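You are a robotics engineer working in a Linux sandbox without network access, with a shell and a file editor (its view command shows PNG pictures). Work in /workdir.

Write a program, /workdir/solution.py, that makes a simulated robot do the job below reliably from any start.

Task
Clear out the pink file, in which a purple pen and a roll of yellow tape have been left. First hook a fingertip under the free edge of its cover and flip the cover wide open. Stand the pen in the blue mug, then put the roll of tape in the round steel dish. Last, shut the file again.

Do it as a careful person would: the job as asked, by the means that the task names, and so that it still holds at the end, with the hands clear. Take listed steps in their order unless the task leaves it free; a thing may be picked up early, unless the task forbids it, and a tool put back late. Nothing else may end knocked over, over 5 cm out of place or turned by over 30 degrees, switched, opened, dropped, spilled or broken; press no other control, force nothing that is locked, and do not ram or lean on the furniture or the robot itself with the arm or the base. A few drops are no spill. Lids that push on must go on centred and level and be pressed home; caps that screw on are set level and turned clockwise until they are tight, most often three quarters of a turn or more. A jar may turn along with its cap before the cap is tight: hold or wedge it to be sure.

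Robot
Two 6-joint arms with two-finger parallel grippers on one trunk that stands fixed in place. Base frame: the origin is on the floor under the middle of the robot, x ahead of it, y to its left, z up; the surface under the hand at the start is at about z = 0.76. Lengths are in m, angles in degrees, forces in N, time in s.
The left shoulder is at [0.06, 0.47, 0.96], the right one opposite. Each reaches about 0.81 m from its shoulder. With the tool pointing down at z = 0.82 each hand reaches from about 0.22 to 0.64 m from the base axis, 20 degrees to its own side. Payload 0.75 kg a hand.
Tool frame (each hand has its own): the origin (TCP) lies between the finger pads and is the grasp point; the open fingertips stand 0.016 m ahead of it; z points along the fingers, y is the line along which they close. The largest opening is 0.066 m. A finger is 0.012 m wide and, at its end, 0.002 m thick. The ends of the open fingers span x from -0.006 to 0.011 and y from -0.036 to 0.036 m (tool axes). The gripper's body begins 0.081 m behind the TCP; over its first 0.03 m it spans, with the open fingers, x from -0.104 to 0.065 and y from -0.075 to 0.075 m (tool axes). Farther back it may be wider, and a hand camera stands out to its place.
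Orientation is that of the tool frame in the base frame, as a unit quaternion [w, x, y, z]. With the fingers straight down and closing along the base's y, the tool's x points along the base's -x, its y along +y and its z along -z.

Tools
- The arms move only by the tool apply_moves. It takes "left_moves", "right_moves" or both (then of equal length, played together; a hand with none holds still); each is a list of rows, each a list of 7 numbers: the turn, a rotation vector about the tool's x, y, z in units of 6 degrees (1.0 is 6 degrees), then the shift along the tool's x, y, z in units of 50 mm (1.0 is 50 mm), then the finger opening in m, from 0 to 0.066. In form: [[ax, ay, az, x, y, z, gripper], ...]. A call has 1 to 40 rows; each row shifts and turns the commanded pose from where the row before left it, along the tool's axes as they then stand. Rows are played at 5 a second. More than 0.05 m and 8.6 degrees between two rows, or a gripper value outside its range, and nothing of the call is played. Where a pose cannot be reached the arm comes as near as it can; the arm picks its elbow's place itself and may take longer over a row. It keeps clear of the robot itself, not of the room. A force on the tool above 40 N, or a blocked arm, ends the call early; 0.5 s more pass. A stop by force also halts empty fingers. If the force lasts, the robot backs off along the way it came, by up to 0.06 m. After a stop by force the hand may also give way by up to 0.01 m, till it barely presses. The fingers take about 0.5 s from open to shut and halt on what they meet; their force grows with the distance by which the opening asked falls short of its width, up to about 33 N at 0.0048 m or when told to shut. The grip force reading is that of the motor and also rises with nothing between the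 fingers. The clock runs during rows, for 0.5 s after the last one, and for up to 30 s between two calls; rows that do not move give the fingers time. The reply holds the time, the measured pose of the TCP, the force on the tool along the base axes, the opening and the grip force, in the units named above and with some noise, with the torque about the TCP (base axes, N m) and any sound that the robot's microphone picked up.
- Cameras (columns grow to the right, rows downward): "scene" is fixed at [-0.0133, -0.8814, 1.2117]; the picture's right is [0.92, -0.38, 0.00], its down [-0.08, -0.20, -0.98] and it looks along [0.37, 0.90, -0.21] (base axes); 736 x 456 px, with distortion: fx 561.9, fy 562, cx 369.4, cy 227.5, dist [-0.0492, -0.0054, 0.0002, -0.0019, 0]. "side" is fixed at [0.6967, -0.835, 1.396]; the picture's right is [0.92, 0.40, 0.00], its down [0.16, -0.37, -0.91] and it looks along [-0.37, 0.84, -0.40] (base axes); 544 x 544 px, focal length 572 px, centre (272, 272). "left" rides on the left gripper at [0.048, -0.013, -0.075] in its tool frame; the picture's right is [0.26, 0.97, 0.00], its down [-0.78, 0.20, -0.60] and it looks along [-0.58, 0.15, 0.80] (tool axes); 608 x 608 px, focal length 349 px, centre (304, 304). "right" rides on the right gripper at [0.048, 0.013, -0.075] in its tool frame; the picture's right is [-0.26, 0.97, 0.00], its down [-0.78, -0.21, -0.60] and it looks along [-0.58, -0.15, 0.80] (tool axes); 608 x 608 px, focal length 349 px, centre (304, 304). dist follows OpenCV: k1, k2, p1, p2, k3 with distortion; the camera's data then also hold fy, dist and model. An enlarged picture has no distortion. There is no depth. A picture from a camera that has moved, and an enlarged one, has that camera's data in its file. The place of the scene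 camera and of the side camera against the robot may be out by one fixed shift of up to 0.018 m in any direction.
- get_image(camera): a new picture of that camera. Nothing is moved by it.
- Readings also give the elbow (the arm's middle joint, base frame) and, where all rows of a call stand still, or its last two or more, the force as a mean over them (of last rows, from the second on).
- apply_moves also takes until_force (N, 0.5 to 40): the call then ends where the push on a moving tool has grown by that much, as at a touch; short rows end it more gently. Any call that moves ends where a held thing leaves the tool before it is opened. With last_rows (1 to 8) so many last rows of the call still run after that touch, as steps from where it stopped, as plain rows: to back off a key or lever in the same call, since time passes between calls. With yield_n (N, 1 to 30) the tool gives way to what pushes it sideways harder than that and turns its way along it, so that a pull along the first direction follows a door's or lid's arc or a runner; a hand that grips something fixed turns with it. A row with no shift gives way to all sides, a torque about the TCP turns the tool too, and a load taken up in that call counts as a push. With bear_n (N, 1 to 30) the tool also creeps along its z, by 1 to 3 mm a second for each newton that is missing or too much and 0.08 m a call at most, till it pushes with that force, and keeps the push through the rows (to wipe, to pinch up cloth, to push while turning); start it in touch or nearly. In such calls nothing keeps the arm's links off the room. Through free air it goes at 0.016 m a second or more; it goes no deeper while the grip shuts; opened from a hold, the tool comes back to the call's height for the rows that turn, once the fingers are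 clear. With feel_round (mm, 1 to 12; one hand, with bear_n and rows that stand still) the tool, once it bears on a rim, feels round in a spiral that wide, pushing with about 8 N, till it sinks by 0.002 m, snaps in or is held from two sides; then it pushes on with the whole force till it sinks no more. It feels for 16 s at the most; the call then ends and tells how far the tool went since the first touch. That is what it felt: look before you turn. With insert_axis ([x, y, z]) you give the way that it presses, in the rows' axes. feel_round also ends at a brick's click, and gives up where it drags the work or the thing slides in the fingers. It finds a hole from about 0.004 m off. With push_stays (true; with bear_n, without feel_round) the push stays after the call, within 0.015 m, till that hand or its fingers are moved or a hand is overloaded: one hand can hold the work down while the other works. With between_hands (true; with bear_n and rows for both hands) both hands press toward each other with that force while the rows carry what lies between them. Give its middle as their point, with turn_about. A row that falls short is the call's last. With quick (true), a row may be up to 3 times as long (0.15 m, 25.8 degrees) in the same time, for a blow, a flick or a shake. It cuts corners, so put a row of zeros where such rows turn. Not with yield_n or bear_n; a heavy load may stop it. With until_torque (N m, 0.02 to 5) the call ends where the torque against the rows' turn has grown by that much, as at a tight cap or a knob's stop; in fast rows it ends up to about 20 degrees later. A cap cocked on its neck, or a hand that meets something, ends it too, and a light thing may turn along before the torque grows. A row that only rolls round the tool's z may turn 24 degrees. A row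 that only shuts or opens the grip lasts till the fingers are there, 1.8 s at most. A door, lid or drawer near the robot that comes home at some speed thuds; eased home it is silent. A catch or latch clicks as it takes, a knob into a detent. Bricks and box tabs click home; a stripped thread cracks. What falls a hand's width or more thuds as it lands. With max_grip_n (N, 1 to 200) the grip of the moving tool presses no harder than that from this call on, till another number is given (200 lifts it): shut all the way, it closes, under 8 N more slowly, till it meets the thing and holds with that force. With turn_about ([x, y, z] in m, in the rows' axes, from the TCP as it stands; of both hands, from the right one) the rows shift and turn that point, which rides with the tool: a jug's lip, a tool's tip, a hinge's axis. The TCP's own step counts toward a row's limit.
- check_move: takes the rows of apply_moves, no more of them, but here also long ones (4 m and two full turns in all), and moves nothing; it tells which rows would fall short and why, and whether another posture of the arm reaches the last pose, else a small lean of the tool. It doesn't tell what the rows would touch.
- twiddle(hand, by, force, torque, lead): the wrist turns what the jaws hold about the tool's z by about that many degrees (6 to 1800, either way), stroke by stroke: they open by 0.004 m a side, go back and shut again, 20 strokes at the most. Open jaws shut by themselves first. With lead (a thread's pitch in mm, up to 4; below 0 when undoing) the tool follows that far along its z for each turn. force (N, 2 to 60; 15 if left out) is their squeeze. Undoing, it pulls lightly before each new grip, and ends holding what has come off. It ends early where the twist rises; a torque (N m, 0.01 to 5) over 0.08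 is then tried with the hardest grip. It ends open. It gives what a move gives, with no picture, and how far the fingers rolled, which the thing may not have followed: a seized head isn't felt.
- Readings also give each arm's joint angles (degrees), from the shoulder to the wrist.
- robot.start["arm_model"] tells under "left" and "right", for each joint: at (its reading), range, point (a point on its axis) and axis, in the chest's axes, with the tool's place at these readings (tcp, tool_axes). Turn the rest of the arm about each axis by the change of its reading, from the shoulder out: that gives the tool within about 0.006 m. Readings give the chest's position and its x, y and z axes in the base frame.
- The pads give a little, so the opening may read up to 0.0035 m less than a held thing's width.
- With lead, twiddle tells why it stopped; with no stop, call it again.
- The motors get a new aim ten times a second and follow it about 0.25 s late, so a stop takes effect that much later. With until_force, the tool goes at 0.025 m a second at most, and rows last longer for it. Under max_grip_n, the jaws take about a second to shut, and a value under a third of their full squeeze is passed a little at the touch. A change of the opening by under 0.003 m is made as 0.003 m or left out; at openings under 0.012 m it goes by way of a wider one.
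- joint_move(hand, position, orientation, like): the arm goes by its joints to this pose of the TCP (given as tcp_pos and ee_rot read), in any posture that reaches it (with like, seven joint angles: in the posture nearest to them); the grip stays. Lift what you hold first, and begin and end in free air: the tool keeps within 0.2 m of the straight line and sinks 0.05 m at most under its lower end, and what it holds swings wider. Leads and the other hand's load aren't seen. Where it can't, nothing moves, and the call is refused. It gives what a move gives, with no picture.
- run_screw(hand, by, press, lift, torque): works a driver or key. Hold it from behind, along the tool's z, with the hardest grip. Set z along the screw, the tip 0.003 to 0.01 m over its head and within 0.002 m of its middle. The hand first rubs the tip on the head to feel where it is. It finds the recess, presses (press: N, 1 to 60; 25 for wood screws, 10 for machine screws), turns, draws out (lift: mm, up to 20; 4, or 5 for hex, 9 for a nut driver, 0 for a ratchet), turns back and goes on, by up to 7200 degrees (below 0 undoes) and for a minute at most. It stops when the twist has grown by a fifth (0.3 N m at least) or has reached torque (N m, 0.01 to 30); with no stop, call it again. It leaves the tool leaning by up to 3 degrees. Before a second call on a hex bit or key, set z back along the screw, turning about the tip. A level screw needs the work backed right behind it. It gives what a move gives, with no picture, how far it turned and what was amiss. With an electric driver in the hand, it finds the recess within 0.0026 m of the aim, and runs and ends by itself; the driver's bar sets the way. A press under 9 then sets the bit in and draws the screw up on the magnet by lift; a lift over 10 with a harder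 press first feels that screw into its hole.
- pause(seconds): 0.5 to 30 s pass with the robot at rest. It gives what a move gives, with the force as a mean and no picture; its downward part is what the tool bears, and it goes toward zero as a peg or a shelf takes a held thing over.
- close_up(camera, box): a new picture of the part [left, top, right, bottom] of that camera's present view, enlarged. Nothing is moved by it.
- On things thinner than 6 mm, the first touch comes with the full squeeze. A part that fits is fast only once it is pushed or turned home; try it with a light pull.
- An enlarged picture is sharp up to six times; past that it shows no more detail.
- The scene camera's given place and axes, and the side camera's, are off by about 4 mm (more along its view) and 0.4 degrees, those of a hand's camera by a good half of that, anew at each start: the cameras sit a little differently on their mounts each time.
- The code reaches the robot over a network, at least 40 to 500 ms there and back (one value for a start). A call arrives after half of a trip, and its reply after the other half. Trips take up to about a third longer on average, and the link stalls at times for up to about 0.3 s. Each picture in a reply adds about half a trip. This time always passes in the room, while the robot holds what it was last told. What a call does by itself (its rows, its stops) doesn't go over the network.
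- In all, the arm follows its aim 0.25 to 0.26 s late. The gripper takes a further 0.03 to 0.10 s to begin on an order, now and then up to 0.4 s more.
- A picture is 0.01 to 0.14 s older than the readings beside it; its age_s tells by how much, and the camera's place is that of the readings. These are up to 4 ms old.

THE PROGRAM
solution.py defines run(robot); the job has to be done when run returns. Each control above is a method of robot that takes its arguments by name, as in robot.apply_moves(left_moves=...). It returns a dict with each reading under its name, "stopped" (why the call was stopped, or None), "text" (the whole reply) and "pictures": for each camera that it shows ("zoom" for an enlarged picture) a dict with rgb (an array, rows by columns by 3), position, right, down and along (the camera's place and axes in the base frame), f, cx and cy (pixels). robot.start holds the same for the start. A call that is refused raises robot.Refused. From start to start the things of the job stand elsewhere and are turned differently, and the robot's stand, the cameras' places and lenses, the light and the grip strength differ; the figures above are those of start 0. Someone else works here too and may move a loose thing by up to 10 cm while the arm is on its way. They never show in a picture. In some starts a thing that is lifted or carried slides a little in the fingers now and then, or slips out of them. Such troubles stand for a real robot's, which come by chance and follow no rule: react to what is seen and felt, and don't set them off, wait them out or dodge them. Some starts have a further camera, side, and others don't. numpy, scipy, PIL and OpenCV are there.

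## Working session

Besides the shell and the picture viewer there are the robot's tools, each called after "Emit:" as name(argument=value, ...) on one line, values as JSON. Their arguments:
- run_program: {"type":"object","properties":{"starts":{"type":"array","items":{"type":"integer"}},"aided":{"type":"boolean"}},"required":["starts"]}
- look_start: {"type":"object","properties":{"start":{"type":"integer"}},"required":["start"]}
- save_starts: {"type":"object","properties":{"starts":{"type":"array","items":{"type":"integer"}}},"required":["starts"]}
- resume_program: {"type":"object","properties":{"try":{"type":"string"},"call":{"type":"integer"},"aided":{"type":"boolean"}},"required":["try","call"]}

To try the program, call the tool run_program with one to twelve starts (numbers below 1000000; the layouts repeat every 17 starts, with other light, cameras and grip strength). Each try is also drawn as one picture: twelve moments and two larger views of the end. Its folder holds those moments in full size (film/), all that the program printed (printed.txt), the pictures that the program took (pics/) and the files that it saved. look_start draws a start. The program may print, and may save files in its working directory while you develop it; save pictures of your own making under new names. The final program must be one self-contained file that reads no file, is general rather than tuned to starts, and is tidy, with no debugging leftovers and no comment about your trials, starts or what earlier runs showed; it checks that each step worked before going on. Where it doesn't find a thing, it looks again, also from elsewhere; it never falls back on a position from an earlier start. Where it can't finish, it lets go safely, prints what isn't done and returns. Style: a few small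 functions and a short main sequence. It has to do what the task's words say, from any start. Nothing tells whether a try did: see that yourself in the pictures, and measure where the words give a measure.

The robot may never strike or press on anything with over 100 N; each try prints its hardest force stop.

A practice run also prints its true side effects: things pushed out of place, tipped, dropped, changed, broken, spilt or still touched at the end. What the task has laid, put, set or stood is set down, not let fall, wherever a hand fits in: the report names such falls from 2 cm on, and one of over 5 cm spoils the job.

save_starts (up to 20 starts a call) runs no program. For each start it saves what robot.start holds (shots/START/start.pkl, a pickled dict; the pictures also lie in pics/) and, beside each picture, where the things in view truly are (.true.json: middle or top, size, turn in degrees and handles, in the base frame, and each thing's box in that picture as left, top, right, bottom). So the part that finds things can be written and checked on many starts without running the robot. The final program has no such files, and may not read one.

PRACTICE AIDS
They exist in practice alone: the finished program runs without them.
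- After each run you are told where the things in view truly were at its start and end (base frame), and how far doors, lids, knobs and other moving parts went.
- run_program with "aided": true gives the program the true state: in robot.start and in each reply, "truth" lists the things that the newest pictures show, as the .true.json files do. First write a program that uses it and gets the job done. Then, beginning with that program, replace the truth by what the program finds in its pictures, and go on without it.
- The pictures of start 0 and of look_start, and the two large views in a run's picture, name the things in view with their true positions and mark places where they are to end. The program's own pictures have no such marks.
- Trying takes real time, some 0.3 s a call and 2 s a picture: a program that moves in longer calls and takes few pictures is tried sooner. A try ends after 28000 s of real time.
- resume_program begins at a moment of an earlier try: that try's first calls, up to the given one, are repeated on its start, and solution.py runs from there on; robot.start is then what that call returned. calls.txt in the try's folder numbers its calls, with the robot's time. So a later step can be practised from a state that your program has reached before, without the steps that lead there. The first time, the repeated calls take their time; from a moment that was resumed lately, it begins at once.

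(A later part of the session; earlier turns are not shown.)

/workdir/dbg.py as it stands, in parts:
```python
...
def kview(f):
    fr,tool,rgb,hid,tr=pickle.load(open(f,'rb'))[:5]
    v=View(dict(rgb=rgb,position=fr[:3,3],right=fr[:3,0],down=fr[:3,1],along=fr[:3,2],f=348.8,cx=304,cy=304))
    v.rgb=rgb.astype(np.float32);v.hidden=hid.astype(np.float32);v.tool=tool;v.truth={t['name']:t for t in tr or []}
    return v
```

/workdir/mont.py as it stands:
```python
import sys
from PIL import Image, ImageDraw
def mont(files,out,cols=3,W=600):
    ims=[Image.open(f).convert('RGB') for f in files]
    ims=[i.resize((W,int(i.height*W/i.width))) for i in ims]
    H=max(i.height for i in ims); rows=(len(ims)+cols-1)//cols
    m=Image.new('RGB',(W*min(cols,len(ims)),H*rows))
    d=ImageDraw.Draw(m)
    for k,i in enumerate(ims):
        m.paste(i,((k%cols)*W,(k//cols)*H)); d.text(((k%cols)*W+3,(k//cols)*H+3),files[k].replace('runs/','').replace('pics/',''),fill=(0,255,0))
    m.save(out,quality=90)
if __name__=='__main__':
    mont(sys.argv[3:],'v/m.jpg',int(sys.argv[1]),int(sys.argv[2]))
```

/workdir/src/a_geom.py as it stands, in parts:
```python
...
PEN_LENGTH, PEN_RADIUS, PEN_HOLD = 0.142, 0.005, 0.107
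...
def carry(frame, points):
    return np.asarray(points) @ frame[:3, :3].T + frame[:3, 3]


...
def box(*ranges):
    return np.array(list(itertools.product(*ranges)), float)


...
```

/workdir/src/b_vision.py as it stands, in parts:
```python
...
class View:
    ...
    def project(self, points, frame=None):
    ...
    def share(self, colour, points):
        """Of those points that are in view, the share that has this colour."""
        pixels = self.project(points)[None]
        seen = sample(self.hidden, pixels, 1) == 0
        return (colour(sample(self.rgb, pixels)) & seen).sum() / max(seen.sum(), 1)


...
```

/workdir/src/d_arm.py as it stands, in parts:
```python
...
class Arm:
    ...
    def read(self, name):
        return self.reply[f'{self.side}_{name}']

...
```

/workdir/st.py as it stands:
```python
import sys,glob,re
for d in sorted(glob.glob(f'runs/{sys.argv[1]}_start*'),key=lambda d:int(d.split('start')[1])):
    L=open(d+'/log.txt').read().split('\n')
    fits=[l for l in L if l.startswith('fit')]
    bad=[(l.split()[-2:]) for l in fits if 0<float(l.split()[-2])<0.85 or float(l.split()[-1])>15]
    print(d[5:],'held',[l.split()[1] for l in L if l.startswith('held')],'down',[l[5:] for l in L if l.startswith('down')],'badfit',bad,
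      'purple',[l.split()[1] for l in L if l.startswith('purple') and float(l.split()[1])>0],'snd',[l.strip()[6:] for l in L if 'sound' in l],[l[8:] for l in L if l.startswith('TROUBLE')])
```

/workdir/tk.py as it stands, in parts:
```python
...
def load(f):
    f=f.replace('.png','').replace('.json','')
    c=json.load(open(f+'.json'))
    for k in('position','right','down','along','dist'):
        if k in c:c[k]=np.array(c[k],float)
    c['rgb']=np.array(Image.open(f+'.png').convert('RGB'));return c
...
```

```bash
cd /workdir; python3 st.py 015 | sed "s/'//g" | cut -c1-230; for s in 19 22 26; do echo == $s; grep -n -B12 -A3 TROUBLE runs/015_start$s/log.txt | grep -v 'fit\|ring\|-pen \|settle' | cut -c1-130; done
```

```text
015_start12 held [11.0, 11.0, 11.0, 15.4, 15.2, 15.2] down [[ 2.6 -2.   3.9], [-1.1 -1.8 -0.7]] badfit [[1.0, 19.36]] purple [0.09] snd [] []
015_start13 held [11.1, 11.1, 11.1, 15.6, 15.6, 15.3] down [[ 1.1 -1.7  3.4], [-1.5 -0.   0.7]] badfit [[0.79, 1.2]] purple [0.08] snd [] []
015_start14 held [11.2, 11.1, 11.0, 15.7, 15.7, 15.6] down [[ 0.2 -1.7  3.4], [-1.9  0.6 -0.5]] badfit [] purple [0.09] snd [] []
015_start15 held [11.2, 11.2, 10.9, 15.3, 13.6, 13.6] down [[ 1.  -2.1  3.6], [0.7 0.2 5.5]] badfit [[0.71, 7.46]] purple [0.07] snd [] []
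015_start16 held [11.0, 11.0, 11.0, 13.3, 13.3, 13.3] down [[ 1.7 -2.   4.9], [-0.1 -0.3  2.4]] badfit [] purple [0.09] snd [] []
015_start19 held [0.0, 11.3, 11.3, 11.5, 13.9, 13.9, 13.9] down [[0.3 0.8 4. ], [-1.4  0.4  0.8]] badfit [[0.81, 3.0], [0.59, 1.82], [0.76, 1.87]] purple [0.11] snd [] [the pen is not in the hand]
015_start20 held [11.2, 11.0, 10.4, 13.9, 13.9, 13.9] down [[1.1 1.6 1. ], [-2.5 -0.8  0.9]] badfit [[0.81, 12.37], [0.82, 3.02], [0.6, 1.27]] purple [0.06] snd [] []
015_start22 held [0.0, 9.0, 9.0, 9.0, 13.8, 13.8, 13.8] down [[0.3 3.  1.7], [-0.2 -0.   2.2]] badfit [[0.65, 0.89], [0.8, 3.29]] purple [0.1] snd [] [the pen is not in the hand]
015_start24 held [11.4, 11.2, 11.2, 15.4, 14.2, 14.2] down [[ 1.2 -1.3  3. ], [-1.  -0.5  1.5]] badfit [] purple [0.06] snd [] []
015_start26 held [11.1, 10.0, 9.6, 9.6, 14.1, 14.1, 14.1] down [[ 1.  -0.2  7.7], [-1.  -1.3 -1.2]] badfit [] purple [0.08] snd [] [the left arm was stopped: stopped in row 5 (left hand): the held thing left the tool; the commande
015_start28 held [11.2, 11.2, 11.2, 13.9, 13.6, 13.6] down [[1.8 1.  3.1], [0.3 0.  1.5]] badfit [[0.61, 0.73], [0.77, 0.57]] purple [0.1] snd [] []
015_start36 held [11.5, 11.4, 11.4, 13.8, 13.8, 13.8] down [[ 1.8 -1.1  2.6], [-0.9 -0.9  0. ]] badfit [[0.98, 16.81], [0.78, 5.67], [0.67, 0.53], [0.79, 1.39]] purple [0.1] snd [] []
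== 19
63-see pen [ 393.1 -126.   776. ] -90.76
64-grip [393.6 -89.9 794.9] -90.76 30.0 [ 52.9  58.1  51.2  26.5  48.7 -48.3]
65-   truth pen [ 339. -111.  781.] -92.0 6 tcp left [397.9 -74.9 824.2] t 93.0
67-   truth pen [ 313. -106.  782.] -93.0 54 tcp left [394.4 -72.7 820. ] t 94.1
72-   truth pen [ 316. -107.  782.] -94.0 54 tcp left [389.5 -92.6 795.3] t 99.8
73-held 0.0 24.4
74:TROUBLE the pen is not in the hand
75-look 19 left t=111.0 at [334.3 -21.1 923.7]
77-look 20 left t=114.1 at [ 253.2  230.5 1020.9]
== 22
63-see pen [ 392.2 -132.   776. ] -91.64
64-grip [393.2 -95.9 794.9] -91.64 30.0 [ 52.9  59.8  47.8  26.   52.4 -49.8]
65-   truth pen [ 315. -107.  782.] -93.0 36 tcp left [397.  -63.6 850.6] t 75.5
72-held 0.0 6.9
73:TROUBLE the pen is not in the hand
74-look 19 left t=92.5 at [334.9 -26.3 926.8]
76-look 20 left t=94.4 at [ 286.4  171.5 1022.3]
== 26
60-look 18 left t=71.9 at [389.8 184.8 855.9]
63-see pen [387.2 118.5 776. ] -90.9
64-grip [387.7 154.6 794.9] -90.9 30.0 [ 32.8  28.6 110.5  49.7  32.7 -96.6]
70-held 11.1 18.9
71-   truth pen [395. 136. 781.] -91.0 18 tcp left [391.3 186.8 874.2] t 82.2
72:TROUBLE the left arm was stopped: stopped in row 5 (left hand): the held thing left the tool; the commanded pose is now the mea
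73-look 19 left t=91.7 at [330.9 174.1 960.7]
75-look 20 left t=94.0 at [ 358.8  394.9 1021.6]
```

```bash
cd /workdir; sed -n '64,72p' runs/015_start26/log.txt | cut -c1-130; sed -n '73,125p' runs/015_start26/log.txt | grep -v 'fit\|ring\|^pen \|look\|purple\|vessel' | cut -c1-130; echo; echo == 22; sed -n '74,130p' runs/015_start22/log.txt | grep -v 'fit\|ring\|^pen \|look\|purple\|vessel' | cut -c1-130 | head -24; cat > t23.py <<'E'
import glob,re,numpy as np
# hold of the pen at the moment of release: TCP minus pen centre
for d in sorted(glob.glob('runs/01[45]_start*')):
    L=open(d+'/log.txt').read().split('\n');last=None
    for l in L:
        if 'truth pen' in l:last=l
        if l.startswith('down'):break
    a=re.findall(r'\[([^\]]*)\]',last);p,t=[np.array(x.split(),float) for x in a]
    print(d[5:],(t-p).round(),last.split(']')[1].split()[1],end=' | ')
E
python3 t23.py
```

```text
grip [387.7 154.6 794.9] -90.9 30.0 [ 32.8  28.6 110.5  49.7  32.7 -96.6]
settle [-2.3  1.  -7.1] [-0.2 -0.7 -0.3 -0.   0.6 -0. ]
settle [ 0.1  0.4 -1. ] [-0.1 -0.2  0.5  1.4 -0.4 -1.6]
settle [-2.4  1.6 -8.6] [-0.2 -1.  -0.2  0.3  0.5 -0.5]
settle [-1.4  1.5 -0.4] [-0.1  0.   0.2  2.  -0.6 -2. ]
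settle [-1.1  1.2 -0.3] [-0.1 -0.1  0.5  2.5 -0.9 -2.7]
held 11.1 18.9
   truth pen [395. 136. 781.] -91.0 18 tcp left [391.3 186.8 874.2] t 82.2
TROUBLE the left arm was stopped: stopped in row 5 (left hand): the held thing left the tool; the commanded pose is now the measur
see pen [392.1 134.4 776. ] -91.71
grip [393.2 170.5 794.9] -91.71 30.0 [ 30.3  28.2 111.2  49.7  34.  -99.6]
see pen [392.2 132.5 776. ] -91.51
grip [393.2 168.6 794.9] -91.51 30.0 [ 30.6  28.4 111.   49.7  33.8 -99.2]
see pen [392.1 131.6 776. ] -91.71
grip [393.2 167.7 794.9] -91.71 30.0 [ 30.7  28.4 110.8  49.5  33.9 -99.2]
settle [-5.3  2.2 -7.9] [-0.  -0.7 -0.8 -0.5  0.2  1.2]
settle [-0.  -0.2  0.8] [-0.  -0.2  0.7  1.4 -1.  -1.7]
settle [-5.6  2.8 -7.4] [-0.1 -0.5 -0.9 -0.4  0.3  0.6]
settle [ 1.7 -0.9  0. ] [ 0.  -0.5  1.3  2.2 -1.3 -2.3]
settle [-1.8  0.6 -0.1] [ 0.  -0.1  0.4  1.4 -1.1 -1.2]
held 10.0 18.8
   truth pen [401. 191. 901.] -92.0 20 tcp left [398.1 224.9 915.3] t 115.0
held 9.6 18.5
   truth pen [ 460.  372. 1023.] -14.0 32 tcp left [ 431.8  379.2 1050. ] t 119.2
   truth pen [458. 377. 966.] -60.0 89 tcp left [ 448.6  363.2 1001.3] t 124.8
held 9.6 18.4
   truth pen [459. 376. 867.] -65.0 89 tcp left [449.9 361.9 901.4] t 127.0
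   truth pen [459. 376. 848.] -60.0 89 tcp left [450.5 361.5 883.3] t 128.4
down [ 1.  -0.2  7.7]
   truth pen [448. 393. 835.] -56.0 73 tcp left [450.5 361.5 883.3] t 130.7
DONE stand the pen in the mug [366.  103.  -16.5]

== 22
see pen [ 317.3 -109.6  776. ] -93.92
grip [319.5 -76.7 794.6] -93.92 20.0 [ 59.7  51.3  61.7  16.7  52.8 -40.9]
see pen [ 317.3 -109.4  776. ] -94.29
grip [319.7 -76.6 794.6] -94.29 20.0 [ 59.7  51.4  61.6  16.9  52.9 -41.4]
see pen [ 317.  -110.4  776. ] -94.4
grip [319.6 -77.5 794.6] -94.4 20.0 [ 59.8  51.6  61.3  16.9  53.1 -41.4]
settle [-5.  -2.4 -3.8] [-0.4 -0.2 -0.4 -0.8  0.7  0.1]
settle [ 0.1  0.7 -0.1] [ 0.2  0.1 -0.2 -0.8  0.   0.3]
settle [-3.9 -2.3 -3.8] [-0.3 -0.4 -0.1 -0.8  0.6  0.6]
settle [-1.8  0.4 -1.3] [ 0.  -0.1 -0.2 -0.7 -0.1  0.5]
settle [ 1.5  0.8 -0.8] [ 0.4 -0.4  0.5 -1.  -0.7  0.9]
held 9.0 20.1
   truth pen [320. -66. 910.] -93.0 34 tcp left [323.9 -36.  923.9] t 113.1
held 9.0 20.4
   truth pen [ 344.   93. 1029.] -52.0 37 tcp left [ 332.4  115.  1049. ] t 115.0
   truth pen [342. 103. 964.] -64.0 89 tcp left [333.8  95.  995.4] t 120.8
held 9.0 20.1
   truth pen [341. 105. 863.] -8.0 90 tcp left [332.8  96.1 895.1] t 122.5
   truth pen [341. 106. 840.] 71.0 90 tcp left [333.3  96.6 872.1] t 123.8
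down [0.3 3.  1.7]
   truth pen [325.  88. 833.] 48.0 105 tcp left [333.6  96.7 870.4] t 125.2
DONE stand the pen in the mug [ 370.8 -144.9  -31.9]
014_start0 [  3. -16.  33.] 89 | 014_start10 [ -8. -11.  30.] 90 | 014_start11 [-13.  -1.  30.] 90 | 014_start2 [-10.  -8.  30.] 90 | 014_start3 [ -9. -10.  33.] 90 | 014_start4 [  4. -13.  33.] 89 | 014_start5 [-11.  -8.  33.] 90 | 014_start6 [ -0. -16.  33.] 89 | 014_start8 [  9. -15.  34.] 89 | 014_start9 [ -8. -15.  32.] 89 | 015_start12 [ -8. -11.  32.] 90 | 015_start13 [ -9. -14.  32.] 89 | 015_start14 [  2. -12.  34.] 89 | 015_start15 [  1. -14.  34.] 89 | 015_start16 [-12. -11.  34.] 89 | 015_start19 [-8. -8. 33.] 92 | 015_start20 [ -6. -10.  33.] 90 | 015_start22 [-8. -9. 32.] 90 | 015_start24 [ 1. -9. 32.] 89 | 015_start26 [ -8. -14.  35.] 89 | 015_start28 [-11.  -1.  35.] 90 | 015_start36 [-9. -8. 35.] 90 | 
```

```bash
cd /workdir; cat > t24.py <<'E'
from dbg import *
import re
from mont import mont
fs=[]
for d in sorted(glob.glob('runs/015_start*')):
    L=open(d+'/log.txt').read().split('\n')
    i=[k for k,l in enumerate(L) if l.startswith('down')][0]
    n=int([l for l in L[:i] if l.startswith('look')][-1].split()[1])
    v=kview(f'{d}/v{n:02d}.pkl');hold=pickle.load(open(d+'/holdpen.pkl','rb'));v.hidden[:]=0
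    P=v.tool@np.linalg.inv(hold)
    s=np.arange(-0.09,0.03,0.002)
    row=''.join('#' if v.share(is_purple,carry(P,box([x],np.linspace(-0.008,0.008,9),[PEN_RADIUS])))>0.2 else '.' for x in s)
    print(d[9:].ljust(8),row)
    im=v.rgb.astype(np.uint8).copy()
    for u in v.project(carry(P,box(np.arange(-0.07,0.08,0.01),[0],[0.005]))):cv2.circle(im,tuple(np.round(u).astype(int).tolist()),2,(0,255,0),-1)
    Image.fromarray(im).save(f'v/b{len(fs)}.png');fs.append(f'v/b{len(fs)}.png')
print(' '*8,''.join('|' if round(x*1000)%20==0 else ' ' for x in s),'-80 -60 ...')
mont(fs[:4]+fs[7:11],'v/m.jpg',4,400)
E
python3 t24.py
```

```text
start12  .............###############################################
start13  ............###################....#########################
start14  .............###############################################
start15  .............###############################################
start16  ............##################...###########################
start19  ...............#############################################
start20  .............###############################################
start22  .............############################.##################
start24  .............###############################################
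start26  ............##################.##.##########################
start28  .............###############################################
start36  ...............#############################################
              |         |         |         |         |         |     -80 -60 ...
```

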